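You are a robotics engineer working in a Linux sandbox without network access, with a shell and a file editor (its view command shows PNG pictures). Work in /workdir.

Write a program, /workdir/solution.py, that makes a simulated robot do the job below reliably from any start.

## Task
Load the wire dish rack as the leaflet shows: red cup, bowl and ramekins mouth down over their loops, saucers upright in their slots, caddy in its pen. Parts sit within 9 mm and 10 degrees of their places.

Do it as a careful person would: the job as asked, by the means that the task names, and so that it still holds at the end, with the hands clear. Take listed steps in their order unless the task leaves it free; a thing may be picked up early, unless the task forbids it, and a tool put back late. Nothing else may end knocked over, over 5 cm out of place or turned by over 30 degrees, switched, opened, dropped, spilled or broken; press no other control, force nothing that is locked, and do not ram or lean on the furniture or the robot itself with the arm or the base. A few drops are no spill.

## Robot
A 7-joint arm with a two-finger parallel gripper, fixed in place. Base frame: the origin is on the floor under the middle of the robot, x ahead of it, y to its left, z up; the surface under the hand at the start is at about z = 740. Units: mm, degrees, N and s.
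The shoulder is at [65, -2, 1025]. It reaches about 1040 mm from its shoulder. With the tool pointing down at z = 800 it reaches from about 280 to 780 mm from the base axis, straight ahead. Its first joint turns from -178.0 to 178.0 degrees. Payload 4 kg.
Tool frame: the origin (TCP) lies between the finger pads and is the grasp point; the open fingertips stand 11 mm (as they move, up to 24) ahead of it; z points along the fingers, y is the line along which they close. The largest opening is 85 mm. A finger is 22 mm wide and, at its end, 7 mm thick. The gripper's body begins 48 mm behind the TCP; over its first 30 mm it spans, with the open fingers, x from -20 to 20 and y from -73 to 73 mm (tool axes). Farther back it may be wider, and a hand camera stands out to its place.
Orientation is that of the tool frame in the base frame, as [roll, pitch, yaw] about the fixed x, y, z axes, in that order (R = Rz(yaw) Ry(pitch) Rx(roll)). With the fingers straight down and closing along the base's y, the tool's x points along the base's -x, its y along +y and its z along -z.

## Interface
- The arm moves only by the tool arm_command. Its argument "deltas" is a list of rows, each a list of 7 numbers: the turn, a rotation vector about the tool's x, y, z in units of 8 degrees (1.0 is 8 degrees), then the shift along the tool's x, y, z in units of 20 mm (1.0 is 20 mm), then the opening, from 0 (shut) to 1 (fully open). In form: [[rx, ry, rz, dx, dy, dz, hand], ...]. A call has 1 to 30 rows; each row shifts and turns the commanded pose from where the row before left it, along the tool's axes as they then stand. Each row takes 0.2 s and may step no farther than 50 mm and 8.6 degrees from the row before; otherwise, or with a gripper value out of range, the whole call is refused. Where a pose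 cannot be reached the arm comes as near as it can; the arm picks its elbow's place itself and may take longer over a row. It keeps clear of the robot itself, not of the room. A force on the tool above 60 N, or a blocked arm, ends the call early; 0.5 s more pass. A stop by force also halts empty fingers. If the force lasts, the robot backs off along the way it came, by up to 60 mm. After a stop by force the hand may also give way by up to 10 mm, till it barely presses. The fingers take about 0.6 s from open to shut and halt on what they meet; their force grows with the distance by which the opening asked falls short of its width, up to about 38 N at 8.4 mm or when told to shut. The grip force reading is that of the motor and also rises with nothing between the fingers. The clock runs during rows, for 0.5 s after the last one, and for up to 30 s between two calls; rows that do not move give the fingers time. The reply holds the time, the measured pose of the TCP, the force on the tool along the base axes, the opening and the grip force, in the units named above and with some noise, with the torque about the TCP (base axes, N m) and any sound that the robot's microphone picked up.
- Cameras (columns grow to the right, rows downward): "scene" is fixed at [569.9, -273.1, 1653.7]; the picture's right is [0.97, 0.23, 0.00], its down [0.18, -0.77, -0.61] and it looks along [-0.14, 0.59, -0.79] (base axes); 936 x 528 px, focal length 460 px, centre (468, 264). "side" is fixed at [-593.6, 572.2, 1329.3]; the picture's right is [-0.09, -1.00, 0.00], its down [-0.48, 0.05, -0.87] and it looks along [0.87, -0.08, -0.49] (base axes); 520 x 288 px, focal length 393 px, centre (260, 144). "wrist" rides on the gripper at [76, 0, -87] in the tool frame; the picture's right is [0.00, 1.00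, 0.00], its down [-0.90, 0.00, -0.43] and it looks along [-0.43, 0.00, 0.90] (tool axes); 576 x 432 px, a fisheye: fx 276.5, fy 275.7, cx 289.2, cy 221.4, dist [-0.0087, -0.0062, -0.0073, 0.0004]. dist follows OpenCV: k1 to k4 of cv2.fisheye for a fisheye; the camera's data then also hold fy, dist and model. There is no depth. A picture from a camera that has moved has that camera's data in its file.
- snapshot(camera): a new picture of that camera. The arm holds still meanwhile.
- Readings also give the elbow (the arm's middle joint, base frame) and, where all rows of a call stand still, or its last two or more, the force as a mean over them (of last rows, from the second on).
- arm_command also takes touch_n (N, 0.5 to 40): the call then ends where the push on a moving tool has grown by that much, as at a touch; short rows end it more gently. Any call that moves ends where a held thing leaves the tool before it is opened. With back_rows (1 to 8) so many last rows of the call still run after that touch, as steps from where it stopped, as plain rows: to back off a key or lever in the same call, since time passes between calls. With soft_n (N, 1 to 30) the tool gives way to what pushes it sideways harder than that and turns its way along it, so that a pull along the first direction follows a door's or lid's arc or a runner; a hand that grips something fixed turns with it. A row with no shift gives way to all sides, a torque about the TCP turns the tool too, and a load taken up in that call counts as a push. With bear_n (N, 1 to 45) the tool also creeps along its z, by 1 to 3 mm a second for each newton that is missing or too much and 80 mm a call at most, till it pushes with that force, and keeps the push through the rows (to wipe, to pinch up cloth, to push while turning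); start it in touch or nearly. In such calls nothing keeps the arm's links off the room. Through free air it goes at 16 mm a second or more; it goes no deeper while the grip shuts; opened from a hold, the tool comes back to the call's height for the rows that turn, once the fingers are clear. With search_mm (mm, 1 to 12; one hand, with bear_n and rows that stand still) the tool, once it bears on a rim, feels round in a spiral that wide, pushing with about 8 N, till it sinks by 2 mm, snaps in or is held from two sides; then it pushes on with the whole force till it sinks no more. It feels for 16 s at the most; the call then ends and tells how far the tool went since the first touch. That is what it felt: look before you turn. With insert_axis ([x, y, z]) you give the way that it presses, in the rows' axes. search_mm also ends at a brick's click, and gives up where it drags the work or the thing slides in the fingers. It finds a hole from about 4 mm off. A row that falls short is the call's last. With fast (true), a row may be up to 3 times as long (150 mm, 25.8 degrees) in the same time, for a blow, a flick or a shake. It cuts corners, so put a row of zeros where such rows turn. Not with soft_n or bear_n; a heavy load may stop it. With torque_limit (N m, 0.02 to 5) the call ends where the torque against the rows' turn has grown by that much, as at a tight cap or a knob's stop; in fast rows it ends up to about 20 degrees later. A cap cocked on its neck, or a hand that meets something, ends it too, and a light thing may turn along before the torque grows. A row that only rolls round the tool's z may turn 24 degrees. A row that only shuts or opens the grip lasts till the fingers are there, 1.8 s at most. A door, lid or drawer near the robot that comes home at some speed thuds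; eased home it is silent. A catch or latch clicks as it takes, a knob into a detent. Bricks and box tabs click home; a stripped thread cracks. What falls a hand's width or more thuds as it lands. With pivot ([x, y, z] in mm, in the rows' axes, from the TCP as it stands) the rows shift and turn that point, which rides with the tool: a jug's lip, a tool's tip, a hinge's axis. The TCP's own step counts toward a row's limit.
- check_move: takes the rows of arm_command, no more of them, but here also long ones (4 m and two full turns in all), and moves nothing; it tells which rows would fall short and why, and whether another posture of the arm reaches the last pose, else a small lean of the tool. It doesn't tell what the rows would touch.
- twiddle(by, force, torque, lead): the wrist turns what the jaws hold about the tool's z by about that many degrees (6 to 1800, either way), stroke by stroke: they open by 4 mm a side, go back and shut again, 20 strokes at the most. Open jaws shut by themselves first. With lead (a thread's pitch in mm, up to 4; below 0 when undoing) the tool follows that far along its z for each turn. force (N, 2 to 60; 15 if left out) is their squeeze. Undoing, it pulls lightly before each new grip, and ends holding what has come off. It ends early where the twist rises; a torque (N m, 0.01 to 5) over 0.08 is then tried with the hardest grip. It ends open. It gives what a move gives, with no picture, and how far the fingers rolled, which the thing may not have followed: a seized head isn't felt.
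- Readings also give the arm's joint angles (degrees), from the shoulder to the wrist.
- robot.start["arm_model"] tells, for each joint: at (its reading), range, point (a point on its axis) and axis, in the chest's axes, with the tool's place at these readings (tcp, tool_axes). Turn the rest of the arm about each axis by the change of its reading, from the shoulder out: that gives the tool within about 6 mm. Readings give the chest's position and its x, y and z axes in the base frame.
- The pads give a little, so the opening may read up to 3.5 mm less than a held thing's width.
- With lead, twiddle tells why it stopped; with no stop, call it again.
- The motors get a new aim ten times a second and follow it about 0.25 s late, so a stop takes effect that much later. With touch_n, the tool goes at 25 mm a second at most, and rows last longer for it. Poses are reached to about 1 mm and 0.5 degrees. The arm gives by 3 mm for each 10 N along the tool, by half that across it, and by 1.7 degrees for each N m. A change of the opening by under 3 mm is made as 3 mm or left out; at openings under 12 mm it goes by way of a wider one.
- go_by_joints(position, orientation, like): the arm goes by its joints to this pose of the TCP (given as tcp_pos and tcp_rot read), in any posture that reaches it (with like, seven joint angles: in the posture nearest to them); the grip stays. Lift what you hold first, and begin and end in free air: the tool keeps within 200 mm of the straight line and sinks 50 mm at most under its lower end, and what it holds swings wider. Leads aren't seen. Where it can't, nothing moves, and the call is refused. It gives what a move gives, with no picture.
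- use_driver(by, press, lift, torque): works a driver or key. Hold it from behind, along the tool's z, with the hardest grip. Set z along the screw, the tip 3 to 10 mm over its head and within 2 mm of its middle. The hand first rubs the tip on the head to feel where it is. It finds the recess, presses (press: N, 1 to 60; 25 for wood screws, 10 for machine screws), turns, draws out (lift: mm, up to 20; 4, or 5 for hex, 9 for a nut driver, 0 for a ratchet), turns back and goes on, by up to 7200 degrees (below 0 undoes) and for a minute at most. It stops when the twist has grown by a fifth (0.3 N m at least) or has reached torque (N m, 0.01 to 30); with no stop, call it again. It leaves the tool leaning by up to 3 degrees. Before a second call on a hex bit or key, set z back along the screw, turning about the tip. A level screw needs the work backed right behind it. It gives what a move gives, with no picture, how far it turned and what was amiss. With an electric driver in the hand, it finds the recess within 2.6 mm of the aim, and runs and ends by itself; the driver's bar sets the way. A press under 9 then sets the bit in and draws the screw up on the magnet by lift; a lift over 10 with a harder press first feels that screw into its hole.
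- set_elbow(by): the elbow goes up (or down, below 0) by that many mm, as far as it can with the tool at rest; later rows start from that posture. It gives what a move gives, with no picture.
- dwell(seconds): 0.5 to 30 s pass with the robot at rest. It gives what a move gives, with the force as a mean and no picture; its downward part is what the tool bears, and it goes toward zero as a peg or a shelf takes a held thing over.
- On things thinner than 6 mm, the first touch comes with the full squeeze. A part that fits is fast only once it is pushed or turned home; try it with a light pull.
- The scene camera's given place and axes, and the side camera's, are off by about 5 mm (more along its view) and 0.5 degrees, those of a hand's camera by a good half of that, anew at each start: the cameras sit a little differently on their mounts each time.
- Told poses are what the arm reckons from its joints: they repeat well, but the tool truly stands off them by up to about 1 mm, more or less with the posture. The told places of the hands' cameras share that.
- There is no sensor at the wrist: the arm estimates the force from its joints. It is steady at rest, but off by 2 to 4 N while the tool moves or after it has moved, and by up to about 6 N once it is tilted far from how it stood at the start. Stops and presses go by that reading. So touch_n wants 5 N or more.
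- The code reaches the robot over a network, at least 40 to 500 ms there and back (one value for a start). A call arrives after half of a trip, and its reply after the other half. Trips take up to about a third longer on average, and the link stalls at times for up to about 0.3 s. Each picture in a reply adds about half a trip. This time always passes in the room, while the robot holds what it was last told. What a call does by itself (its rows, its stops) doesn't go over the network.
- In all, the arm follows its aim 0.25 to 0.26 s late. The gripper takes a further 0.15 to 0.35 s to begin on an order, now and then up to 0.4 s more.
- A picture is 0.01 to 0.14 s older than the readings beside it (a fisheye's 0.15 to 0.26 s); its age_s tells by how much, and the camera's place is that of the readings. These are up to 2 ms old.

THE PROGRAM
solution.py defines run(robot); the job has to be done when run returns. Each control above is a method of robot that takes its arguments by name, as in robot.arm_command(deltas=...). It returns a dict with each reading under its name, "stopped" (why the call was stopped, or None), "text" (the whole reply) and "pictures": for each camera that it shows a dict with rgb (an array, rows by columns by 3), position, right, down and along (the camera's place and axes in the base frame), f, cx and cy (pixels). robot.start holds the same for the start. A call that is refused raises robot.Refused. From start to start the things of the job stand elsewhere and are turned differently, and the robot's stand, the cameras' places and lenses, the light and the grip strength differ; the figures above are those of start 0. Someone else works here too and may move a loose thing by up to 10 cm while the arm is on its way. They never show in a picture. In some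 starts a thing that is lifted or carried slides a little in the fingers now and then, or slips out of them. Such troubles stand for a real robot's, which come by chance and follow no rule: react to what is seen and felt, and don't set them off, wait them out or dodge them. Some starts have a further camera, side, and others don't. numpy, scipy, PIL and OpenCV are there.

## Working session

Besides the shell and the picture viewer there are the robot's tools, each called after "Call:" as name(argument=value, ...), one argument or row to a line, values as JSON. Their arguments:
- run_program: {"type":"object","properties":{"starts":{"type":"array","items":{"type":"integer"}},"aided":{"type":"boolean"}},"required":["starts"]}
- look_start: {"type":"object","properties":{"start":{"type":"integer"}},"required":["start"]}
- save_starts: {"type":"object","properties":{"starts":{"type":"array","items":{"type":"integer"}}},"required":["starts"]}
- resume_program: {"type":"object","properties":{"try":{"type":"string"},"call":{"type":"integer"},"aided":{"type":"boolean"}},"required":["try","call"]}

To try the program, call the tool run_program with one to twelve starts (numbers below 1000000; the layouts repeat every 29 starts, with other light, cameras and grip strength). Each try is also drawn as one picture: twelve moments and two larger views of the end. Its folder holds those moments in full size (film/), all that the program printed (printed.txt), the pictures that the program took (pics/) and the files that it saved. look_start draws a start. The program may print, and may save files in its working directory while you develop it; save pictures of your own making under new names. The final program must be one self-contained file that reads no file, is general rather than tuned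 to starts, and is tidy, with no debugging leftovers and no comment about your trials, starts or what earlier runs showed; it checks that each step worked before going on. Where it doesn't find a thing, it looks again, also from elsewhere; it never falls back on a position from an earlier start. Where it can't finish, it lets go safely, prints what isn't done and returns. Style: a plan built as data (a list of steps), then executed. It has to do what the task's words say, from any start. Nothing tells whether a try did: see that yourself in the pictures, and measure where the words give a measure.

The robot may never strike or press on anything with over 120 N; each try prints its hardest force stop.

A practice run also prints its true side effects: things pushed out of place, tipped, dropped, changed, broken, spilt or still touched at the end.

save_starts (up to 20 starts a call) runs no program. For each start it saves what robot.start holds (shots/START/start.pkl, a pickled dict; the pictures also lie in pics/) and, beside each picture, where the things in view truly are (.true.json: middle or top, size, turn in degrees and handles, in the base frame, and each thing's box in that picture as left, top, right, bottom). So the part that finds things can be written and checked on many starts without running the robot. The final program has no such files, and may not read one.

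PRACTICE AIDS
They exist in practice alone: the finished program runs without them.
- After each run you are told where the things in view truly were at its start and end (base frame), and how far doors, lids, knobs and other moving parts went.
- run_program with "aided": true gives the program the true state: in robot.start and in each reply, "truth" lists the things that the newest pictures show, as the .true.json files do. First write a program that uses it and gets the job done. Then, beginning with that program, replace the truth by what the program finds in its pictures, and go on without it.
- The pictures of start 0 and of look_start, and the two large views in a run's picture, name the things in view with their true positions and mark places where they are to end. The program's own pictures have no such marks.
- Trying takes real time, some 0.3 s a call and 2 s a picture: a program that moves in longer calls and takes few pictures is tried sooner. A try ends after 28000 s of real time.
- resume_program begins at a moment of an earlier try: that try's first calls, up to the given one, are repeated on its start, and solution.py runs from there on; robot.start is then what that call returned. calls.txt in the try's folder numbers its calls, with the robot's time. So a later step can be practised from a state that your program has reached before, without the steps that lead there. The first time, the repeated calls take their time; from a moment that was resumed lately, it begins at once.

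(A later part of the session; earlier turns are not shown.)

Call:
run_program(
  starts=[61,58,86,65,67,59,70,76,79,82],
  aided=true,
)

```text
start 61: the program ran to its end; ended at 883 s after 480 calls; force stops 0; side effects: none; picture: runs/013_start61/film.png
truly, at the start (base frame, mm): wire dish rack middle [463.0, -201.0, 782.0], turned -103.0 degrees; red cup middle [745.0, 131.0, 813.0], turned 6.0 degrees; red bowl middle [636.0, 309.0, 785.0], turned 117.0 degrees; red ramekin middle [368.0, 75.0, 761.0], turned -167.0 degrees; red saucer middle [378.0, -528.0, 753.0], turned 96.0 degrees; red ramekin middle [350.0, 180.0, 761.0], turned 174.0 degrees; red saucer middle [569.0, -501.0, 753.0], turned -66.0 degrees; spoon caddy middle [364.0, 328.0, 789.0], turned -154.0 degrees
truly, at the end (base frame, mm): wire dish rack middle [463.0, -201.0, 782.0], turned -103.0 degrees; red cup middle [563.0, -96.0, 825.0], turned 52.0 degrees; red bowl middle [442.0, -91.0, 797.0], turned 40.0 degrees; red ramekin middle [385.0, -209.0, 773.0], turned -126.0 degrees; red saucer middle [519.0, -200.0, 808.0], turned 166.0 degrees; red ramekin middle [364.0, -295.0, 773.0], turned 84.0 degrees; red saucer middle [504.0, -264.0, 808.0], turned -11.0 degrees; spoon caddy middle [483.0, -344.0, 801.0], turned -103.0 degrees; rack leaflet middle [761.0, -175.0, 873.0], turned -94.0 degrees
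Looking again: the caddy slipped out of the fingers
Looking again: the caddy slipped out of the fingers
Looking again: the cup slipped out of the fingers
Looking again: the bowl slipped out of the fingers
Looking again: the bowl slipped out of the fingers
The rack is loaded.

start 58: the program ran to its end; ended at 733 s after 389 calls; force stops 0; side effects: none; picture: runs/013_start58/film.png
truly, at the start (base frame, mm): wire dish rack middle [370.0, 303.0, 782.0], turned -51.0 degrees; red cup middle [257.0, 609.0, 813.0], turned -1.0 degrees; red bowl middle [186.0, 787.0, 785.0], turned -56.0 degrees; red ramekin middle [160.0, 491.0, 761.0], turned -167.0 degrees; red saucer middle [546.0, 39.0, 753.0], turned 83.0 degrees; red ramekin middle [50.0, 544.0, 761.0], turned -117.0 degrees; red saucer middle [662.0, 175.0, 753.0], turned -103.0 degrees; spoon caddy middle [-29.0, 628.0, 789.0], turned -127.0 degrees; rack leaflet middle [670.0, 480.0, 873.0], turned -37.0 degrees
truly, at the end (base frame, mm): wire dish rack middle [370.0, 303.0, 782.0], turned -51.0 degrees; red cup middle [349.0, 446.0, 825.0], turned 112.0 degrees; red bowl middle [269.0, 353.0, 797.0], turned 11.0 degrees; red ramekin middle [327.0, 236.0, 773.0], turned 35.0 degrees; red saucer middle [402.0, 345.0, 808.0], turned 42.0 degrees; red ramekin middle [384.0, 166.0, 773.0], turned -180.0 degrees; red saucer middle [442.0, 295.0, 808.0], turned -79.0 degrees; spoon caddy middle [494.0, 232.0, 801.0], turned -51.0 degrees; rack leaflet middle [670.0, 480.0, 873.0], turned -37.0 degrees
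Looking again: there is no clear way to the caddy
The rack is loaded.

start 86: the program ran to its end; ended at 552 s after 351 calls; force stops 0; side effects: none; picture: runs/013_start86/film.png
truly, at the start (base frame, mm): wire dish rack middle [469.0, -169.0, 782.0], turned -90.0 degrees; red cup middle [529.0, 74.0, 813.0], turned -86.0 degrees; red bowl middle [688.0, 300.0, 785.0], turned 131.0 degrees; red ramekin middle [417.0, 149.0, 761.0], turned -164.0 degrees; red saucer middle [317.0, -459.0, 753.0], turned -83.0 degrees; red ramekin middle [391.0, 237.0, 761.0], turned -155.0 degrees; red saucer middle [507.0, -464.0, 753.0], turned 33.0 degrees; spoon caddy middle [415.0, 355.0, 789.0], turned 138.0 degrees; rack leaflet middle [760.0, -67.0, 873.0], turned -98.0 degrees
truly, at the end (base frame, mm): wire dish rack middle [469.0, -169.0, 782.0], turned -90.0 degrees; red cup middle [541.0, -45.0, 825.0], turned 165.0 degrees; red bowl middle [420.0, -66.0, 797.0], turned -67.0 degrees; red ramekin middle [394.0, -193.0, 773.0], turned 89.0 degrees; red saucer middle [519.0, -155.0, 808.0], turned -2.0 degrees; red ramekin middle [395.0, -285.0, 773.0], turned 99.0 degrees; red saucer middle [523.0, -220.0, 808.0], turned 155.0 degrees; spoon caddy middle [521.0, -302.0, 801.0], turned 91.0 degrees; rack leaflet middle [760.0, -67.0, 873.0], turned -98.0 degrees
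The rack is loaded.

start 65: the program ran to its end; ended at 759 s after 410 calls; force stops 0; side effects: none; picture: runs/013_start65/film.png
truly, at the start (base frame, mm): wire dish rack middle [447.0, 312.0, 782.0], turned -55.0 degrees; red cup middle [310.0, 670.0, 813.0], turned -131.0 degrees; red bowl middle [392.0, 764.0, 785.0], turned -46.0 degrees; red ramekin middle [204.0, 472.0, 761.0], turned -137.0 degrees; red saucer middle [624.0, 53.0, 753.0], turned -57.0 degrees; red ramekin middle [169.0, 560.0, 761.0], turned -135.0 degrees; red saucer middle [745.0, 185.0, 753.0], turned -58.0 degrees; spoon caddy middle [67.0, 656.0, 789.0], turned -174.0 degrees
truly, at the end (base frame, mm): wire dish rack middle [447.0, 312.0, 782.0], turned -55.0 degrees; red cup middle [437.0, 455.0, 825.0], turned -119.0 degrees; red bowl middle [349.0, 370.0, 797.0], turned 153.0 degrees; red ramekin middle [398.0, 248.0, 773.0], turned -126.0 degrees; red saucer middle [482.0, 352.0, 808.0], turned 30.0 degrees; red ramekin middle [450.0, 173.0, 773.0], turned -28.0 degrees; red saucer middle [520.0, 299.0, 808.0], turned 31.0 degrees; spoon caddy middle [565.0, 231.0, 801.0], turned 125.0 degrees; rack leaflet middle [689.0, 562.0, 873.0], turned -54.0 degrees
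Looking again: there is no clear way to the caddy
Looking again: the caddy is not where it was
The rack is loaded.

start 67: the program ran to its end; ended at 949 s after 594 calls; force stops 0; side effects: none; picture: runs/013_start67/film.png
truly, at the start (base frame, mm): wire dish rack middle [576.0, 244.0, 782.0], turned -48.0 degrees; red cup middle [213.0, 411.0, 813.0], turned 70.0 degrees; red bowl middle [375.0, 614.0, 785.0], turned 51.0 degrees; red ramekin middle [363.0, 419.0, 761.0], turned -143.0 degrees; red saucer middle [742.0, -46.0, 753.0], turned -81.0 degrees; red ramekin middle [278.0, 493.0, 761.0], turned -144.0 degrees; red saucer middle [887.0, 64.0, 753.0], turned 4.0 degrees; spoon caddy middle [176.0, 568.0, 789.0], turned -67.0 degrees
truly, at the end (base frame, mm): wire dish rack middle [576.0, 244.0, 782.0], turned -48.0 degrees; red cup middle [546.0, 386.0, 825.0], turned -39.0 degrees; red bowl middle [472.0, 286.0, 797.0], turned 79.0 degrees; red ramekin middle [538.0, 175.0, 773.0], turned -179.0 degrees; red saucer middle [607.0, 291.0, 808.0], turned 38.0 degrees; red ramekin middle [599.0, 109.0, 773.0], turned 18.0 degrees; red saucer middle [651.0, 243.0, 808.0], turned -159.0 degrees; spoon caddy middle [706.0, 181.0, 801.0], turned 132.0 degrees; rack leaflet middle [740.0, 504.0, 873.0], turned -37.0 degrees
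Looking again: the cup slipped out of the fingers
Looking again: the cup slipped out of the fingers
The rack is loaded.

start 59: the program ran to its end; ended at 824 s after 438 calls; force stops 0; side effects: none; picture: runs/013_start59/film.png
truly, at the start (base frame, mm): wire dish rack middle [470.0, -187.0, 782.0], turned -102.0 degrees; red cup middle [530.0, 136.0, 813.0], turned 127.0 degrees; red bowl middle [560.0, 338.0, 785.0], turned -46.0 degrees; red ramekin middle [403.0, 102.0, 761.0], turned 176.0 degrees; red saucer middle [337.0, -514.0, 753.0], turned -30.0 degrees; red ramekin middle [352.0, 200.0, 761.0], turned 175.0 degrees; red saucer middle [579.0, -497.0, 753.0], turned 96.0 degrees; spoon caddy middle [362.0, 332.0, 789.0], turned 158.0 degrees; rack leaflet middle [806.0, -213.0, 873.0], turned -86.0 degrees
truly, at the end (base frame, mm): wire dish rack middle [470.0, -187.0, 782.0], turned -102.0 degrees; red cup middle [567.0, -79.0, 825.0], turned 39.0 degrees; red bowl middle [445.0, -77.0, 797.0], turned 11.0 degrees; red ramekin middle [391.0, -196.0, 773.0], turned -87.0 degrees; red saucer middle [522.0, -184.0, 807.0], turned -10.0 degrees; red ramekin middle [374.0, -284.0, 773.0], turned 132.0 degrees; red saucer middle [508.0, -247.0, 808.0], turned 169.0 degrees; spoon caddy middle [493.0, -327.0, 801.0], turned 78.0 degrees; rack leaflet middle [806.0, -213.0, 873.0], turned -86.0 degrees
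Looking again: the saucer slipped out of the fingers
Looking again: the cup slipped out of the fingers
Looking again: the cup slipped out of the fingers
Looking again: the bowl slipped out of the fingers
Looking again: the bowl slipped out of the fingers
The rack is loaded.

start 70: the program ran to its end; ended at 640 s after 370 calls; force stops 0; side effects: none; picture: runs/013_start70/film.png
truly, at the start (base frame, mm): wire dish rack middle [452.0, -181.0, 782.0], turned -89.0 degrees; red cup middle [652.0, 107.0, 813.0], turned 81.0 degrees; red bowl middle [630.0, 280.0, 785.0], turned -162.0 degrees; red ramekin middle [425.0, 89.0, 761.0], turned -158.0 degrees; red saucer middle [367.0, -468.0, 753.0], turned 99.0 degrees; red ramekin middle [370.0, 221.0, 761.0], turned -165.0 degrees; red saucer middle [537.0, -497.0, 753.0], turned -2.0 degrees; spoon caddy middle [419.0, 329.0, 789.0], turned -162.0 degrees
truly, at the end (base frame, mm): wire dish rack middle [452.0, -181.0, 782.0], turned -89.0 degrees; red cup middle [522.0, -54.0, 825.0], turned -29.0 degrees; red bowl middle [404.0, -79.0, 797.0], turned -18.0 degrees; red ramekin middle [378.0, -207.0, 773.0], turned 56.0 degrees; red saucer middle [504.0, -166.0, 808.0], turned 179.0 degrees; red ramekin middle [377.0, -297.0, 773.0], turned 105.0 degrees; red saucer middle [503.0, -231.0, 808.0], turned 9.0 degrees; spoon caddy middle [505.0, -314.0, 801.0], turned 91.0 degrees; rack leaflet middle [803.0, -204.0, 873.0], turned -91.0 degrees
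Looking again: the saucer slipped out of the fingers
Looking again: the cup slipped out of the fingers
Looking again: the ramekin slipped out of the fingers
The rack is loaded.

start 76: the program ran to its end; ended at 575 s after 329 calls; force stops 0; side effects: none; picture: runs/013_start76/film.png
truly, at the start (base frame, mm): wire dish rack middle [480.0, -104.0, 782.0], turned -88.0 degrees; red cup middle [611.0, 301.0, 813.0], turned 122.0 degrees; red bowl middle [521.0, 458.0, 785.0], turned 78.0 degrees; red ramekin middle [417.0, 197.0, 761.0], turned -159.0 degrees; red saucer middle [384.0, -421.0, 753.0], turned 17.0 degrees; red ramekin middle [423.0, 312.0, 761.0], turned 177.0 degrees; red saucer middle [580.0, -422.0, 753.0], turned -78.0 degrees; spoon caddy middle [322.0, 418.0, 789.0], turned -82.0 degrees
truly, at the end (base frame, mm): wire dish rack middle [480.0, -104.0, 782.0], turned -88.0 degrees; red cup middle [548.0, 24.0, 825.0], turned -154.0 degrees; red bowl middle [429.0, -4.0, 797.0], turned -117.0 degrees; red ramekin middle [406.0, -131.0, 773.0], turned 110.0 degrees; red saucer middle [533.0, -88.0, 807.0], turned -177.0 degrees; red ramekin middle [410.0, -222.0, 773.0], turned -55.0 degrees; red saucer middle [536.0, -152.0, 808.0], turned 2.0 degrees; spoon caddy middle [538.0, -234.0, 801.0], turned -88.0 degrees; rack leaflet middle [751.0, -60.0, 873.0], turned -89.0 degrees
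Looking again: the saucer slipped out of the fingers
The rack is loaded.

start 79: the program ran to its end; ended at 790 s after 428 calls; force stops 0; side effects: none; picture: runs/013_start79/film.png
truly, at the start (base frame, mm): wire dish rack middle [394.0, -101.0, 782.0], turned -100.0 degrees; red cup middle [449.0, 205.0, 813.0], turned 54.0 degrees; red bowl middle [614.0, 323.0, 785.0], turned -48.0 degrees; red ramekin middle [337.0, 185.0, 761.0], turned 167.0 degrees; red saucer middle [371.0, -421.0, 753.0], turned -145.0 degrees; red ramekin middle [295.0, 268.0, 761.0], turned 173.0 degrees; red saucer middle [558.0, -427.0, 753.0], turned -74.0 degrees; spoon caddy middle [371.0, 375.0, 789.0], turned 110.0 degrees
truly, at the end (base frame, mm): wire dish rack middle [394.0, -101.0, 782.0], turned -100.0 degrees; red cup middle [488.0, 8.0, 825.0], turned 35.0 degrees; red bowl middle [366.0, 8.0, 797.0], turned -123.0 degrees; red ramekin middle [316.0, -113.0, 773.0], turned 165.0 degrees; red saucer middle [438.0, -161.0, 808.0], turned -14.0 degrees; red ramekin middle [299.0, -201.0, 773.0], turned 134.0 degrees; red saucer middle [449.0, -97.0, 808.0], turned -11.0 degrees; spoon caddy middle [422.0, -243.0, 801.0], turned 79.0 degrees; rack leaflet middle [747.0, -28.0, 873.0], turned -93.0 degrees
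Looking again: the caddy is not where it was
Looking again: the cup slipped out of the fingers
Looking again: there is no clear way to a lookout
Looking again: the ramekin slipped out of the fingers
The rack is loaded.

start 82: the program ran to its end; ended at 506 s after 301 calls; force stops 0; side effects: none; picture: runs/013_start82/film.png
truly, at the start (base frame, mm): wire dish rack middle [438.0, -227.0, 782.0], turned -176.0 degrees; red cup middle [579.0, 27.0, 813.0], turned 20.0 degrees; red bowl middle [628.0, 187.0, 785.0], turned 55.0 degrees; red ramekin middle [348.0, 98.0, 761.0], turned 153.0 degrees; red saucer middle [356.0, -474.0, 753.0], turned -6.0 degrees; red ramekin middle [424.0, 199.0, 761.0], turned 178.0 degrees; red saucer middle [522.0, -544.0, 753.0], turned 119.0 degrees; spoon caddy middle [325.0, 335.0, 789.0], turned -45.0 degrees
truly, at the end (base frame, mm): wire dish rack middle [438.0, -227.0, 782.0], turned -176.0 degrees; red cup middle [568.0, -292.0, 825.0], turned 38.0 degrees; red bowl middle [538.0, -172.0, 797.0], turned -79.0 degrees; red ramekin middle [407.0, -155.0, 773.0], turned -127.0 degrees; red saucer middle [391.0, -281.0, 807.0], turned -62.0 degrees; red ramekin middle [318.0, -161.0, 773.0], turned 172.0 degrees; red saucer middle [456.0, -280.0, 808.0], turned 93.0 degrees; spoon caddy middle [308.0, -289.0, 801.0], turned -176.0 degrees; rack leaflet middle [778.0, -212.0, 873.0], turned -92.0 degrees
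The rack is loaded.
```

```bash
cd /workdir; ls; ls src dev; wc -l src/*.py; cat mk.sh; ls -d runs/* try* 2>/dev/null | head -30
```

```text
camlib.py
check.py
col.py
dev
devlib.py
dry.py
dry2.py
e1.py
e2.py
e3.py
e4.py
e5.py
e6.py
ed.py
fitprof.py
fitrack.py
hist.py
lg.sh
maps.py
mk.sh
mont.py
o.txt
o1.txt
o2.txt
odd.py
pics
runs
shots
slips.py
solution.py
src
src_v1
src_v2
src_v3
src_v4
start0
summ.py
sweep.py
t1.py
t10.py
t11.py
t12.py
t13.py
t14.py
t15.py
t16.py
t17.py
t18.py
t19.py
t2.py
t20.py
t21.py
t22.py
t23.py
t24.py
t25.py
t26.py
t27.py
t28.py
t29.py
t3.py
t4.py
t5.py
t6.py
t7.py
t8.py
t9.py
t_chain.py
t_fit.py
top.py
v
dev:
base.py
ex1.py
ex2.py
ex3.py
ex4.py
force.py
hook.py

src:
10_geometry.py
20_shapes.py
30_view.py
40_chain.py
50_plan.py
60_arm.py
65_find.py
70_scene.py
75_steps.py
80_job.py
   89 src/10_geometry.py
  260 src/20_shapes.py
  226 src/30_view.py
   76 src/40_chain.py
  202 src/50_plan.py
   71 src/60_arm.py
  153 src/65_find.py
  124 src/70_scene.py
   78 src/75_steps.py
  457 src/80_job.py
 1736 total
cat src/*.py dev/hook.py > solution.py
runs/003_start5
runs/004_start19
runs/005_start12
runs/006_start0
runs/006_start1
runs/006_start14
runs/006_start17
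runs/006_start18
runs/006_start22
runs/006_start23
runs/006_start24
runs/006_start28
runs/006_start4
runs/006_start8
runs/006_start9
runs/007_start0
runs/007_start12
runs/007_start5
runs/008_start12
runs/008_start3
runs/008_start5
runs/009_start0
runs/009_start1
runs/009_start12
runs/009_start15
runs/009_start18
runs/009_start21
runs/009_start23
runs/009_start24
runs/009_start27
```

```bash
cd /workdir; cat src/10_geometry.py src/20_shapes.py
```

```text
import copy
import itertools
import math
from dataclasses import dataclass, field

import cv2
import numpy as np
from scipy.sparse import csr_matrix
from scipy.sparse.csgraph import dijkstra
from scipy.spatial.transform import Rotation

# ---------------------------------------------------------------- geometry

X, Y, Z = np.eye(3)


def unit(v):
    v = np.asarray(v, float)
    return v / (np.linalg.norm(v, axis=-1, keepdims=True) + 1e-12)


def pose(R=None, p=(0, 0, 0)):
    T = np.eye(4)
    if R is not None:
        T[:3, :3] = R
    T[:3, 3] = p
    return T


def shift(x, y, z):
    return pose(None, (x, y, z))


def raised(T, mm):
    return shift(0, 0, mm) @ T


def turn(axis, degrees):
    return pose(Rotation.from_rotvec(unit(axis) * math.radians(degrees)).as_matrix())


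def inverse(T):
    return pose(T[:3, :3].T, -T[:3, :3].T @ T[:3, 3])


def apply(T, points):
    """Points (n, 3) carried by one pose or by a stack of poses."""
    return points @ np.swapaxes(T[..., :3, :3], -1, -2) + T[..., None, :3, 3]


def angle(a, b):
    return math.degrees(math.acos(np.clip(unit(a) @ unit(b), -1, 1)))


def heading(v):
    return math.degrees(math.atan2(v[1], v[0]))


def swing(a, b):
    """The shortest turn that takes direction a to direction b."""
    axis = np.cross(a, b)
    if np.linalg.norm(axis) < 1e-9:
        axis = np.cross(a, X if abs(unit(a)[0]) < 0.9 else Y)
    return turn(axis, angle(a, b))


def rotvec(A, B):
    """The turn from pose A to pose B, in A's axes (radians)."""
    return Rotation.from_matrix(A[:3, :3].T @ B[:3, :3]).as_rotvec()


def between(A, B, mm, degrees, fewest=1):
    """Poses from A (left out) to B in even steps no longer than the given ones."""
    w, d = rotvec(A, B), B[:3, 3] - A[:3, 3]
    n = max(1, fewest, math.ceil(np.linalg.norm(d) / mm), math.ceil(math.degrees(np.linalg.norm(w)) / degrees))
    s = np.arange(1, n + 1)[:, None] / n
    out = np.tile(np.eye(4), (n, 1, 1))
    out[:, :3, :3] = A[:3, :3] @ Rotation.from_rotvec(s * w).as_matrix()
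    out[:, :3, 3] = A[:3, 3] + s * d
    return out


def corners(lo, hi):
    return np.array([[x, y, z] for x in (lo[0], hi[0]) for y in (lo[1], hi[1]) for z in (lo[2], hi[2])], float)


def tool_pose(reading):
    return pose(Rotation.from_euler('xyz', reading['tcp_rot'], degrees=True).as_matrix(), reading['tcp_pos'])


# ---------------------------------------------------------------- shapes (mm)

TABLE_Z = 740.0
TABLE_HALF = np.array([600.0, 350.0])


def circle(radius, count):
    t = np.arange(count) * 2 * np.pi / count
    return radius * np.c_[np.cos(t), np.sin(t)]


def join(across, along):
    """The distance to a body from the distances to its side and to its ends; below 0 inside."""
    return np.hypot(np.maximum(across, 0), np.maximum(along, 0)) + np.minimum(np.maximum(across, along), 0)


class Lathe:
    """A round dish: the origin is the middle of its base, z points to its mouth."""

    colour, marks = 'red', []

    def __init__(self, name, profile):
        self.name = name
        self.profile = np.array(profile, float)
        self.radius, self.height = self.profile.max(0)
        outline = np.vstack([[0, 0], self.profile, [0, self.height]])
        sides = np.diff(outline, axis=0)
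        normals = unit(sides[:, ::-1] * [1, -1])
        wall, rings = [], []
        for k in range(1, len(sides)):
            count = round(np.linalg.norm(sides[k]) / 3) if k < len(sides) - 1 else 0
            wall += [[*(outline[k] + sides[k] * (i + 0.5) / count), *normals[k]] for i in range(count)]
            if sides[k - 1, 0] * sides[k, 1] > sides[k - 1, 1] * sides[k, 0]:
                steps = np.linspace(0, 2 * np.pi, int(outline[k, 0] * 2), endpoint=False)
                rings += [[*outline[k], *normals[k - 1], *normals[k], t] for t in steps]
        self.wall, self.rings = np.array(wall), np.array(rings)
        self.hull = self.ring_points(np.unique(np.r_[self.profile[:, 1], np.arange(0, self.height, 12)]), 24, 0)
        self.core = self.ring_points(np.linspace(3, self.height - 3, 5), 8, 4)
        self.lies = {'up': np.eye(4), 'down': turn(Y, 180)}
        if self.height > self.radius:
            self.lies['side'] = turn(Y, -heading(self.profile[-2] - self.profile[1]))

    def radius_at(self, h):
        return np.interp(h, self.profile[:, 1], self.profile[:, 0])

    def ring_points(self, heights, count, inset):
        return np.vstack([np.c_[circle(self.radius_at(h) - inset, count), np.full(count, h)] for h in heights])

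    def distance(self, P):
        """About how far points (own axes) lie outside the filled dish; below 0 inside."""
        across = (np.hypot(P[..., 0], P[..., 1]) - self.radius_at(P[..., 2])) * 0.9
        return join(across, np.maximum(-P[..., 2], P[..., 2] - self.height))

    def contour(self, eye):
        """Points of the outline as seen from the eye, and their outward normals (own axes)."""
        def spin(r, h, t):
            return np.c_[r * np.cos(t), r * np.sin(t), h]

        r, h, nr, nh = self.wall.T
        c = (r - nh * (eye[2] - h) / nr) / (math.hypot(*eye[:2]) + 1e-9)
        r, h, nr, nh = np.tile(self.wall[abs(c) < 1], (2, 1)).T
        t = np.arccos(c[abs(c) < 1])
        t = math.atan2(eye[1], eye[0]) + np.r_[t, -t]
        P, N = spin(r, h, t), spin(nr, nh, t)
        r, h, ar, ah, br, bh, t = self.rings.T
        Q, A, B = spin(r, h, t), spin(ar, ah, t), spin(br, bh, t)
        a, b = ((eye - Q) * A).sum(1), ((eye - Q) * B).sum(1)
        P = np.vstack([P, Q[a * b < 0]])
        N = np.vstack([N, unit(A * abs(b)[:, None] + B * abs(a)[:, None])[a * b < 0]])
        rays = (P + N)[:, None] + unit(P - eye)[:, None] * np.linspace(-130, 130, 53)[:, None]
        clear = self.distance(rays).min(1) > -0.5
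        return P[clear], N[clear]


def rounded_box(half, radius, z):
    """The corners of a level outline that is a rectangle with rounded corners."""
    t = np.radians([90 * k + a for k in range(4) for a in (0, 30, 60, 90)])
    signs = np.repeat([[1, 1], [-1, 1], [-1, -1], [1, -1]], 4, axis=0)
    return np.c_[signs * np.subtract(half, radius) + radius * np.c_[np.cos(t), np.sin(t)], np.full(16, z)]


def dotted(a, b):
    return np.linspace(a, b, 2 * max(1, round(math.dist(a, b) / 2.5)) + 1)[1::2]


def box_distance(P, lo, hi):
    d = np.maximum(np.subtract(lo, P), P - np.asarray(hi))
    return np.linalg.norm(np.maximum(d, 0), axis=-1) + np.minimum(d.max(-1), 0)


def pierces(eye, P, box):
    """Whether the lines of sight through these points meet a box."""
    t = (np.array(box)[:, None] - eye) / (P - eye + 1e-9)
    return t.min(0).max(1) < t.max(0).min(1)


def edges(low, high):
    """Points on the edges of the convex body between two level outlines, each with the normals of its two faces."""
    sides, rows = unit(np.cross(np.roll(low, -1, axis=0) - low, high - low)), []
    for k in range(len(low)):
        for a, b, normals in ((low[k - 1], low[k], (-Z, sides[k - 1])), (high[k - 1], high[k], (Z, sides[k - 1])),
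                              (low[k], high[k], (sides[k - 1], sides[k]))):
            rows += [[*p, *normals[0], *normals[1]] for p in dotted(a, b)]
    return np.array(rows)


class Patches:
    """The borders of dark patches in one face of the caddy; they run anticlockwise as seen from outside."""

    colour = 'dark'

    def __init__(self, outlines, face):
        rows = np.array([[*p, *unit(b - a)] for outline in outlines for a, b in zip(outline, np.roll(outline, -1, axis=0))
                         for p in dotted(a, b)])
        self.points, self.tangents, self.face = rows[:, :3], rows[:, 3:], face

    def contour(self, eye):
        """The borders that face the eye, are near enough to be told apart and are not behind the tab."""
        rays = eye - self.points
        seen = (unit(rays) @ self.face > 0.25) & (np.hypot(rays[:, 0], rays[:, 2]) > (rays ** 2).sum(1) / 480)
        seen &= ~pierces(eye, self.points, Crate.tab + [[-3, -5, -1], [3, 5, 3]])
        return self.points[seen], unit(np.cross(self.tangents, rays))[seen]


class Crate:
    """The caddy: a tapered box, long along y, with a tab across its middle and dark slots on its long sides."""

    name, colour = 'caddy', 'slate'
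    rim, height, radius = 74.5, 98.0, 57.0
    body, tab = np.array([[-28, -50, 0], [28, 50, rim]]), np.array([[-25, -2, rim], [25, 2, height]])

    def __init__(self):
        low, high = rounded_box((25.7, 47), 5, 0), rounded_box((28, 50.2), 5, self.rim)
        tab = corners(*self.tab)[[6, 2, 0, 4, 7, 3, 1, 5]]
        self.edges = np.vstack([edges(low, high), edges(tab[:4], tab[4:])])
        slots = np.array([[(25.7 + (z + dz) / 32, y + dy, z + dz) for dy, dz in ((-3, 0), (3, 0), (3, 19.6), (-3, 19.6))]
                          for y in np.arange(-3.5, 4) * 10.75 for z in (14.4, 40)])
        self.marks = [Patches([rounded_box((25, 47.2), 4, self.rim)], Z), Patches(slots, X), Patches(slots * [-1, -1, 1], -X)]
        self.lies = {'up': np.eye(4), 'side': turn(Y, -88.2), 'end': turn(X, 87.5), 'down': turn(X, 155)}
        self.hull = np.vstack([low, high, self.edges[::9, :3], tab[4:]])
        self.core = np.array([[x, y, z] for x in (-20, 20) for y in (-40, -14, 14, 40) for z in (6, 36, 66)]
                             + [[x, 0, z] for x in (-12, 0, 12) for z in (84, 92)], float)

    def distance(self, P):
        return np.minimum(box_distance(P, *self.body), box_distance(P, *self.tab))

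    def contour(self, eye):
        P, A, B = self.edges[:, :3], self.edges[:, 3:6], self.edges[:, 6:]
        a, b = ((eye - P) * A).sum(1), ((eye - P) * B).sum(1)
        P, N = P[a * b < 0], unit(A * abs(b)[:, None] + B * abs(a)[:, None])[a * b < 0]
        clear = ~pierces(eye, P + 3 * N, self.tab) & ~(pierces(eye, P + N, self.body) & (abs(P[:, 1]) < 3) & (P[:, 2] >= self.rim))
        return P[clear], N[clear]


class Rack:
    """The rack: x runs from the cup's end to the caddy's, y toward the slots, z up from the table."""

    name, colour, marks = 'rack', 'wire', []
    floor, rim, height = 12.0, 42.0, 84.0
    dividers = (-32.0, 1.6, 33.1, 66.8)
    loops = ((-103, -48, 46, 37.5, 25.5), (-125, 73, 82, 19, 15.5), (25, -75, 33.5, 15.3, 12), (115, -75, 33.5, 15.3, 12))
    blocks = [((-183, -128, 0), (183, 128, 12)),
              ((-183, -128, 0), (183, -122, 45)), ((-183, 122, 0), (183, 128, 45)),
              ((-183, -128, 0), (-177, 128, 45)), ((177, -128, 0), (183, 128, 45)),
              ((-34, -13, 0), (69, 117, 82)), ((99, -4, 0), (167, 108, 38))]
    blocks += [((x - r, y - r, 0), (x + r, y + r, z + 2)) for x, y, z, r, _ in loops]
    hull = corners((-183, -128, 0), (183, 128, height))

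    def __init__(self, *groups):
        """Only the named groups of wires are looked for in pictures."""
        wires = [('floor', (14 * k, -110, 10), (14 * k, 110, 10), 1.8) for k in range(-12, 13)]
        wires += [('floor', (-170, y, 6.5), (170, y, 6.5), 1.8) for y in (-69, -23, 23, 69)]
        wires += [('rim', (-168, y, self.rim), (168, y, self.rim), 3) for y in (-125, 125)]
        wires += [('rim', (x, -112, self.rim), (x, 112, self.rim), 3) for x in (-180, 180)]
        wires += [('fittings', (x, 0, 80), (x, 104, 80), 2) for x in self.dividers]
        wires += [('fittings', (x, 8, 35.5), (x, 98, 35.5), 2) for x in (101.3, 164.6)]
        wires += [('fittings', (108, y, 35.5), (158, y, 35.5), 2) for y in (-1.7, 106)]
        for x, y, z, _, r in self.loops:
            wires += [('fittings', (x - r + 3, y - s * (r - 3), z), (x + r - 3, y + s * (r - 3), z), 2) for s in (-1, 1)]
        rows = np.array([[*p, *unit(np.subtract(b, a)), radius] for group, a, b, radius in wires if group in groups
                         for p in np.linspace(a, b, int(math.dist(a, b) / (12 if group == 'floor' else 4)))])
        self.points, self.tangents, self.radii = rows[:, :3], rows[:, 3:6], rows[:, 6]

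    def distance(self, P):
        return np.min([box_distance(P, lo, hi) for lo, hi in self.blocks], axis=0)

    def contour(self, eye):
        return self.points, unit(np.cross(self.tangents, self.points - eye))


class Prism:
    """An upright convex prism that is only to be kept clear of; its broad side toward the robot may lean back."""

    name = 'obstacle'

    def __init__(self, points, low, high, lean=0.0):
        outline = cv2.convexHull(np.asarray(points, np.float32))[:, 0].astype(float)
        sides = (np.roll(outline, -1, axis=0) - outline)[:, ::-1] * [1, -1]
        self.normals = np.vstack([unit(sides), circle(1, 16)])
        self.limits = (outline @ self.normals.T).max(0)
        self.leans = lean * np.maximum(0, self.normals @ unit(sides[(sides @ outline.mean(0)).argmin()]))
        self.low, self.high = low, high
        self.hull = np.array([[*p, z] for p in outline for z in (low, high)])

    def distance(self, P):
        up = np.clip(P[..., 2:], self.low, self.high) - self.low
        across = ((P[..., :2] @ self.normals.T - self.limits + up * self.leans) / np.hypot(1, self.leans)).max(-1)
        return join(across, np.maximum(self.low - P[..., 2], P[..., 2] - self.high))


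@dataclass(eq=False)
class Thing:
    shape: object
    T: np.ndarray

    @property
    def middle(self):
        return apply(self.T, np.array([[0, 0, self.shape.height / 2]]))[0]


def resting(shape, lie):
    """A shape's pose as it rests, turned as given, with its middle over the origin."""
    return shift(*(-lie[:2, 2] * shape.height / 2), -apply(lie, shape.hull)[:, 2].min()) @ lie


SAUCER = Lathe('saucer', [(24, 0), (26, 3), (41, 7), (51.5, 15.5), (55, 22), (56.8, 24), (56.5, 26)])
CUP = Lathe('cup', [(27.9, 0), (30.2, 2.1), (31.7, 12), (32.9, 50), (35.6, 141), (36.1, 146)])
BOWL = Lathe('bowl', [(26.9, 0), (29.4, 2.5), (30.3, 12), (33.3, 22), (36.9, 33), (56.3, 75), (63.3, 86.4), (63.7, 89)])
RAMEKIN = Lathe('ramekin', [(24.4, 0), (25.9, 2.5), (26.5, 10), (28.1, 33), (29, 38), (29, 42)])
CADDY = Crate()
RACK, RACK_TOP = Rack('floor', 'rim', 'fittings'), Rack('rim', 'fittings')
RACK_RIM, RACK_FITTINGS = Rack('rim'), Rack('fittings')
MAST = np.array([-55.0, 180.0])
STAND = [Thing(Prism(MAST + circle(radius, 16), low, high), np.eye(4)) for radius, low, high in ((28, 700, 1400), (85, 1400, 1600))]


def finger_lead(opening):
    """How much farther the fingertips stand out at this opening than when fully open."""
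    return math.sqrt(57.15 ** 2 - (opening / 2 - 4.9) ** 2) - 43.0


def hand_balls(opening):
    """The hand and wrist as balls (x, y, z, radius) in the tool's axes."""
    y, z, shut = opening / 2, finger_lead(opening), 1 - opening / 85
    finger = [(x, y + 3.5, z + k, 3.5) for x in (-7.5, 0, 7.5) for k in (7.5, -1, -10, -20)]
    finger += [(x, y + k, z + 10, 1) for x in (-9.5, 9.5) for k in (1, 6)]
    finger += [(0, y + 7, z + k, 7.5) for k in (-1, -10, -20)]
    finger += [(x, y + k, z - 34, 9) for x in (-6, 6) for k in (8, 22)]
    finger += [(x, *p, 8) for x in (-12, 12) for p in np.linspace((y + 8, z - 35), (13, -76), 4)[:3]]
    knuckle = (63 - 10 * shut ** 2, -85 + 21 * shut)
    finger += [(x, *p, 9.5) for x in (-5, 5) for p in np.linspace((y + 23, z - 38), knuckle, 4)[1:]]
    finger = np.array(finger)
    body = [(0, k, -64, 17) for k in (-11, 11)] + [(0, k, -80, 20) for k in (-22, 0, 22)]
    body += [(26 * math.cos(t), 26 * math.sin(t), -110, 12) for t in np.arange(8) * math.pi / 4]
    body += [(77, 0, -98, 19), (48, 0, -113, 8)] + [(x, k, -150, 14) for x in (48, 63) for k in (-33, -11, 11, 33)]
    body += [(-41, k, h, 13) for k in (-6, 6) for h in (-91, -107)]
    body += [(0, 0, h, 39) for h in (-135, -165, -200, -235)] + [(0, 0, h, 52) for h in (-275, -310)]
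    return np.vstack([finger, finger * [1, -1, 1, 1], body])
```

```bash
cd /workdir; cat src/30_view.py src/40_chain.py
```

```text
# ---------------------------------------------------------------- pictures

class Camera:
    """What is learnt about one camera: how it really sits on its mount, and its colours."""

    def __init__(self):
        self.mount, self.slack = np.eye(4), 6.0
        self.tones = np.array([[-0.43, -1.0], [-0.1, -0.15]])

    def learn_tones(self, rgb):
        """Follows the tints of wood and of grey things (logs of g/r and b/r)."""
        p = rgb[::3, ::3].reshape(-1, 3)
        p = np.log(p[(p.sum(1) > 130) & (p.max(1) < 245)] + 1)
        tint, tones = p[:, 1:] - p[:, :1], self.tones.copy()
        for reach in (0.45, 0.3, 0.2, 0.15):
            far = np.linalg.norm((tint - tones[:, None]) * np.array([[[1.6, 0.7]], [[1.3, 1.0]]]), axis=2)
            near = [(far[k] < reach) & (far[k] < far[1 - k]) for k in (0, 1)]
            if min(n.sum() for n in near) < 600:
                return
            tones = np.array([np.median(tint[n], axis=0) for n in near])
        self.tones = tones


class View:
    """One picture with its camera's geometry and the colour maps that the fits use."""

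    def __init__(self, picture, camera, robot_balls):
        self.camera = camera
        axes = np.array([picture['right'], picture['down'], picture['along']], float).T
        self.told = pose(Rotation.from_matrix(axes).as_matrix(), picture['position'])
        self.focal = np.array([picture['f'], picture.get('fy', picture['f'])])
        self.bend = picture['dist'] if picture.get('model') == 'fisheye' else None
        self.centre = np.array([picture['cx'], picture['cy']]) - 0.5
        self.raw = np.asarray(picture['rgb'])
        rgb = cv2.GaussianBlur(self.raw[..., :3].astype(np.float32), (0, 0), 0.7)
        camera.learn_tones(rgb)
        wood, grey = np.exp(np.c_[[0, 0], camera.tones]).astype(np.float32)
        r, g, b = (rgb / grey).transpose(2, 0, 1)
        wood = wood / grey
        k = (wood[1] - wood[2]) / (1 - wood[2])
        self.rose = k * r + (1 - k) * b - g
        self.red = np.where(r > b, self.rose / (r + 10), 0).astype(np.float32)
        self.wood = np.where(self.red < 0.06, (g - b) / (r + 10) / (wood[1] - wood[2]), 0).astype(np.float32)
        self.blue = np.ascontiguousarray(b)
        self.level = float(np.median(r[self.wood > 0.6])) if (self.wood > 0.6).any() else 110.0
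        self.slate = 1 - np.clip(np.max([self.wood, self.red / 0.15, (b / self.level - 0.95) / 0.4], axis=0), 0, 1)
        self.inside = {'red': (self.red > 0.07).astype(np.float32), 'slate': (self.slate > 0.5).astype(np.float32)}
        self.lens = np.ones(r.shape, np.float32)
        if self.bend is not None:
            v, u = np.indices(r.shape)
            self.lens[np.hypot(u - self.centre[0], v - self.centre[1]) > r.shape[1] * 0.485] = 0
        self.balls = robot_balls
        self.open = self.without([]).open

    @property
    def eye(self):
        return (self.told @ self.camera.mount)[:3, 3]

    def project(self, P):
        T = self.told @ self.camera.mount
        d = (P - T[:3, 3]) @ T[:3, :3]
        if self.bend is None:
            return self.centre + self.focal * d[..., :2] / np.maximum(d[..., 2:], 1e-3)
        r = np.hypot(d[..., :1], d[..., 1:2]) + 1e-9
        t = np.minimum(np.arctan2(r, d[..., 2:]), 1.4)
        k, t2 = self.bend, t * t
        return self.centre + self.focal * d[..., :2] / r * t * (1 + t2 * (k[0] + t2 * (k[1] + t2 * (k[2] + t2 * k[3]))))

    def without(self, things):
        """The same view, with the places where the robot and these things show counted as hidden."""
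        view = copy.copy(self)
        view.open = self.lens.copy()
        far = np.linalg.norm(self.balls[:, :3] - self.eye, axis=1)
        for (u, v), radius, d in zip(self.project(self.balls[:, :3]), self.balls[:, 3], far):
            if d > 2.5 * radius and max(abs(u), abs(v)) < 3000:
                cv2.circle(view.open, (round(u), round(v)), round(self.focal[0] * (radius + self.camera.slack) / d + 1), 0, -1)
        for thing in things:
            P = apply(thing.T, thing.shape.hull)
            P = P[unit(P - self.eye) @ self.told[:3, 2] > -0.2]
            if len(P):
                outline = cv2.convexHull(np.clip(self.project(P), -3000, 3000).round().astype(np.int32))
                cv2.fillConvexPoly(view.open, outline, 0)
                cv2.polylines(view.open, [outline], True, 0, 4)
        return view

    @staticmethod
    def read(image, uv):
        flat = np.clip(uv, -9, 9000).reshape(-1, 2).astype(np.float32)
        pad = np.zeros((-len(flat) % 1000, 2), np.float32)
        if not len(flat):
            return np.zeros(uv.shape[:-1], np.float32)
        values = cv2.remap(image, np.vstack([flat, pad]).reshape(-1, 1000, 2), None, cv2.INTER_LINEAR)
        return values.ravel()[:len(flat)].reshape(uv.shape[:-1])

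    def offsets(self, shape, P, N, reach):
        """Along each normal, how far the edge or wire is seen from its point; which were found, which could be."""
        uv = self.project(P)
        way = self.project(P + N) - uv
        scale = np.linalg.norm(way, axis=1) + 1e-9
        span = max(2.0, min(40.0, round(reach * float(np.median(scale)))))
        steps = np.arange(-span, span + 0.1, 0.5)

        def along(image, extra):
            t = steps + np.reshape(extra, (-1, 1))
            return self.read(image, uv[:, None] + (way / scale[:, None])[:, None] * t[..., None])

        if shape.colour == 'wire':
            w = shape.radii * scale
            left, right = along(self.blue, -w - 1.5), along(self.blue, w + 1.5)
            score = (along(self.blue, -w / 2) + along(self.blue, w / 2)) / 2 - (np.maximum(left, right) + (left + right) / 2) / 2
            good = score > 0.1 * self.level
        elif shape.colour == 'red':
            score = along(self.rose, -1.2) - along(self.rose, 1.2)
            inner, outer = along(self.red, -2.5), along(self.red, 2.5)
            good = (inner > 0.07) & (outer < 0.075) & (inner - outer > 0.05)
        elif shape.colour == 'dark':
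            inner, outer = along(self.blue, -1.5), along(self.blue, 1.5)
            score = (outer - inner) / (outer + inner + 0.2 * self.level)
            good = (score > 0.04) & (inner < 0.8 * self.level) & (outer < 1.2 * self.level)
        else:
            score = along(self.slate, -1.2) - along(self.slate, 1.2)
            inner = np.minimum(along(self.slate, -2.5), along(self.slate, -4.5))
            good = (inner > 0.45) & (inner - along(self.slate, 2) > 0.3)
        free = along(self.open, 2) > 0.99
        score = np.where(good & free, np.maximum(score, 1e-6), 0)
        k = np.clip((score * (1 - 0.5 * (steps / span) ** 2)).argmax(1), 1, len(steps) - 2)
        rows = np.arange(len(k))
        for _ in range(2):
            k = np.clip(k + np.argmax([score[rows, k - 1], score[rows, k], score[rows, k + 1]], axis=0) - 1, 1, len(steps) - 2)
        a, b, c = score[rows, k - 1], score[rows, k], score[rows, k + 1]
        found = (b > 0) & (b >= a) & (b >= c)
        fine = np.where((a > 0) & (c > 0), (c - a) / (2 * np.maximum(2 * b - a - c, 1e-6)), 0)
        return (steps[k] + 0.5 * np.clip(fine, -0.5, 0.5)) / scale, found, free[:, len(steps) // 2], scale


def nudge(T, twist, about):
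    """T shifted and turned by a twist given in the axes of, and about, another pose."""
    return about @ pose(Rotation.from_rotvec(twist[3:]).as_matrix(), twist[:3]) @ inverse(about) @ T


def pulls(shape, T, view, reach):
    """Outline points and normals, how far out the view shows them, and how much each counts."""
    P, N = shape.contour(apply(inverse(T), view.eye[None])[0])
    P, N = apply(T, P), N @ T[:3, :3].T
    if not len(P):
        return P, N, np.zeros(0), np.zeros(0), np.zeros(3)
    off, found, free, scale = view.offsets(shape, P, N, reach)
    noise = 0.4 + 0.5 / scale
    weight = found / noise ** 2 / (1 + (off / np.maximum(noise, reach / 3)) ** 2) ** 2 * min(1, 60 / len(P))
    return P, N, off, weight, np.array([(found & free & (abs(off) < 2.2 * noise)).sum(), free.sum(), len(P)])


def levers(P, N, frame):
    """How far points move along their normals for a twist in the axes of a frame."""
    return np.hstack([N @ frame[:3, :3], np.cross(P - frame[:3, 3], N) @ frame[:3, :3]])


@dataclass
class Fit:
    T: np.ndarray
    support: float
    visible: float
    merit: float


def fit(shape, T, views, doubt, about=None, reaches=(12, 8, 5, 3, 2, 2)):
    """Moves a shape till its outline or wires lie on what the views show.

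    doubt tells how far it may be off (mm and radians) along and about the axes of `about`.
    Support is the share of the visible outline, or of the marks alone, that was found; merit also grows with their length.
    """
    about = pose(None, Thing(shape, T).middle) if about is None else about
    stiff = 1 / np.maximum(doubt, 1e-6) ** 2
    start, state = T, np.zeros(6)
    for reach in reaches:
        H, g, counts = np.diag(stiff), -stiff * state, np.zeros((2, 3))
        for view, aspect in itertools.product(views, [shape] + shape.marks * (reach <= 5)):
            P, N, off, weight, count = pulls(aspect, T, view, reach)
            J = levers(P, N, about @ shift(*state[:3]))
            H, g = H + J.T @ (J * weight[:, None]), g + J.T @ (weight * off)
            counts[int(aspect is not shape)] += count
        state = state + np.linalg.solve(H, g)
        T = nudge(start, state, about)
    found, seen, whole = counts.sum(0)
    support = max(found / max(seen, 1), counts[1, 0] / max(counts[1, 1], 100))
    return Fit(T, support, seen / max(whole, 1), support * seen ** 0.15)


def refit(shape, T, views, doubt, about=None, gain=0.25):
    """The best of fits that begin ever farther round T; the search ends at one that is well borne out.

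    The fit next to T stands unless another makes up the share `gain` of the support that it lacks.
    """
    about = pose(None, Thing(shape, T).middle) if about is None else about
    near = best = fit(shape, T, views, doubt, about, (4, 3, 2, 2))
    steps = [row for row in np.diag(doubt) if row[:3].sum() > 3 or row[3:].sum() > 0.1]
    for twist in [np.zeros(6)] + [k * step for k in (1, -1, 2.2, -2.2) for step in steps]:
        if best.support > 0.88 or best.visible < 0.1:
            break
        other = fit(shape, nudge(T, twist, about), views, doubt, about)
        if other.support > best.support + 0.05 and other.visible > 0.7 * best.visible:
            best = other
    return best if best.support - near.support > gain * (1 - near.support) else near


def calibrate(things, views, reaches):
    """Corrects the camera's mount, and the places of things on the table, till the views agree."""
    camera = views[0].camera
    doubts = [[3, 3, 6, 0.006, 0.006, 0.006]] + [[20, 20, 0.3, 0, 0, 0.1 * (t.shape.colour != 'red')] for t in things]
    stiff = 1 / np.maximum(np.ravel(doubts), 1e-6) ** 2
    for reach in reaches:
        state = np.r_[camera.mount[:3, 3], rotvec(np.eye(4), camera.mount), np.zeros(6 * len(things))]
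        state[8::6] = [thing.T[2, 3] - TABLE_Z for thing in things]
        H, g = np.diag(stiff), -stiff * state
        for k, thing in enumerate(things):
            for view in views:
                P, N, off, weight, _ = pulls(thing.shape, thing.T, view, reach)
                J = np.zeros((len(P), len(state)))
                J[:, :6] = -levers(P, N, view.told @ camera.mount)
                J[:, 6 * k + 6:6 * k + 12] = levers(P, N, pose(None, thing.T[:3, 3]))
                H, g = H + J.T @ (J * weight[:, None]), g + J.T @ (weight * off)
        step = np.linalg.solve(H, g).reshape(-1, 6)
        camera.mount = camera.mount @ nudge(np.eye(4), step[0], np.eye(4))
        for thing, twist in zip(things, step[1:]):
            thing.T = nudge(thing.T, twist, pose(None, thing.T[:3, 3]))

# ---------------------------------------------------------------- the arm's kinematics

class Chain:
    """Forward and inverse kinematics, for stacks of postures (radians)."""

    def __init__(self, start):
        model = start['arm_model']
        chest = pose(np.array(start['chest axes']).T, start['chest position'])
        self.at = np.radians(model['at'])
        self.low, self.high = np.radians(model['range']).T
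        self.low[[3, 5]] = np.radians([12, 0])
        self.axes = unit(np.array(model['axis']) @ chest[:3, :3].T)
        self.points = apply(chest, np.array(model['point'], float))
        self.tool = tool_pose(start)
        self.skew = np.cross(self.axes[:, None, :], -np.eye(3))
        self.hub = np.array([*self.points[0, :2], self.points[1, 2]])

    def forward(self, q):
        """The tool's poses, and each joint's axis and point."""
        n = len(q)
        R, p = np.tile(np.eye(3), (n, 1, 1)), np.zeros((n, 3))
        axes, points = np.empty((n, 7, 3)), np.empty((n, 7, 3))
        sin, cos = np.sin(q - self.at)[..., None, None], np.cos(q - self.at)[..., None, None]
        for j, K in enumerate(self.skew):
            axes[:, j], points[:, j] = R @ self.axes[j], R @ self.points[j] + p
            R = R @ (np.eye(3) + sin[:, j] * K + (1 - cos[:, j]) * (K @ K))
            p = points[:, j] - R @ self.points[j]
        T = np.tile(np.eye(4), (n, 1, 1))
        T[:, :3, :3], T[:, :3, 3] = R @ self.tool[:3, :3], R @ self.tool[:3, 3] + p
        return T, axes, points

    def solve(self, q, goal, rounds):
        """The postures next to q that reach the goal poses, and by how much they miss (mm)."""
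        for k in range(rounds + 1):
            T, axes, points = self.forward(q)
            w = Rotation.from_matrix(goal[..., :3, :3] @ np.swapaxes(T[:, :3, :3], 1, 2)).as_rotvec()
            error = np.hstack([(goal[..., :3, 3] - T[:, :3, 3]) / 300, w])
            if k == rounds:
                return q, np.linalg.norm(error, axis=1) * 300
            J = np.concatenate([np.cross(axes, T[:, None, :3, 3] - points) / 300, axes], axis=2)
            step = (J @ np.linalg.solve(np.swapaxes(J, 1, 2) @ J + 4e-4 * np.eye(6), error[..., None]))[..., 0]
            q = q + step / np.maximum(1, abs(step).max(1, keepdims=True) / 0.5)

    def postures(self, T, swivel):
        """Postures for tool poses, with the elbow swung out of the upright plane by swivel (radians)."""
        upper, fore = np.linalg.norm(self.points[[3, 5]] - self.points[[1, 3]], axis=1)
        wrist = self.wrist(T) - self.hub
        d = np.linalg.norm(wrist, axis=1, keepdims=True)
        u = wrist / d
        v = unit(Z - u * u[:, 2:])
        cos = np.clip((upper ** 2 + d ** 2 - fore ** 2) / (2 * upper * d), -1, 1)
        arm = cos * u + np.sqrt(1 - cos ** 2) * (np.cos(swivel)[:, None] * v + np.sin(swivel)[:, None] * np.cross(u, v))
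        q = np.zeros((len(T), 7))
        q[:, 0], q[:, 1] = np.arctan2(arm[:, 1], arm[:, 0]), np.arccos(arm[:, 2])
        f = Rotation.from_euler('ZY', q[:, :2]).inv().apply(unit(wrist - upper * arm))
        q[:, 2], q[:, 3] = -np.arctan2(f[:, 1], f[:, 0]), np.arccos(np.clip(f[:, 2], -1, 1))
        R = (Rotation.from_euler('ZY', q[:, :2]) * Rotation.from_euler('ZY', q[:, 2:4] * [-1, 1])).inv().as_matrix()
        R = R @ T[:, :3, :3] * [-1, -1, 1]
        q[:, 4], q[:, 5] = -np.arctan2(R[:, 1, 2], R[:, 0, 2]), np.arccos(np.clip(R[:, 2, 2], -1, 1))
        q[:, 6] = -np.arctan2(R[:, 2, 1], -R[:, 2, 0])
        return self.solve(q, T, 3)

    def wrist(self, T):
        return T[..., :3, 3] - T[..., :3, 2] * np.linalg.norm(self.tool[:3, 3] - self.points[5])

    def room(self, q):
        """Degrees left to the nearest joint limit; a straight elbow or wrist counts as one."""
        return np.degrees(np.minimum(q - self.low, self.high - q).min(-1))

    @staticmethod
    def link_balls(points):
        """The upper arm and the forearm as balls."""
        s = np.linspace(0, 1, 9)[1:, None]
        centres = np.concatenate([points[:, None, a] + s * (points[:, None, b] - points[:, None, a]) for a, b in ((1, 3), (3, 5))], axis=1)
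        return np.concatenate([centres, np.full(centres.shape[:2] + (1,), 55.0)], axis=2)
```

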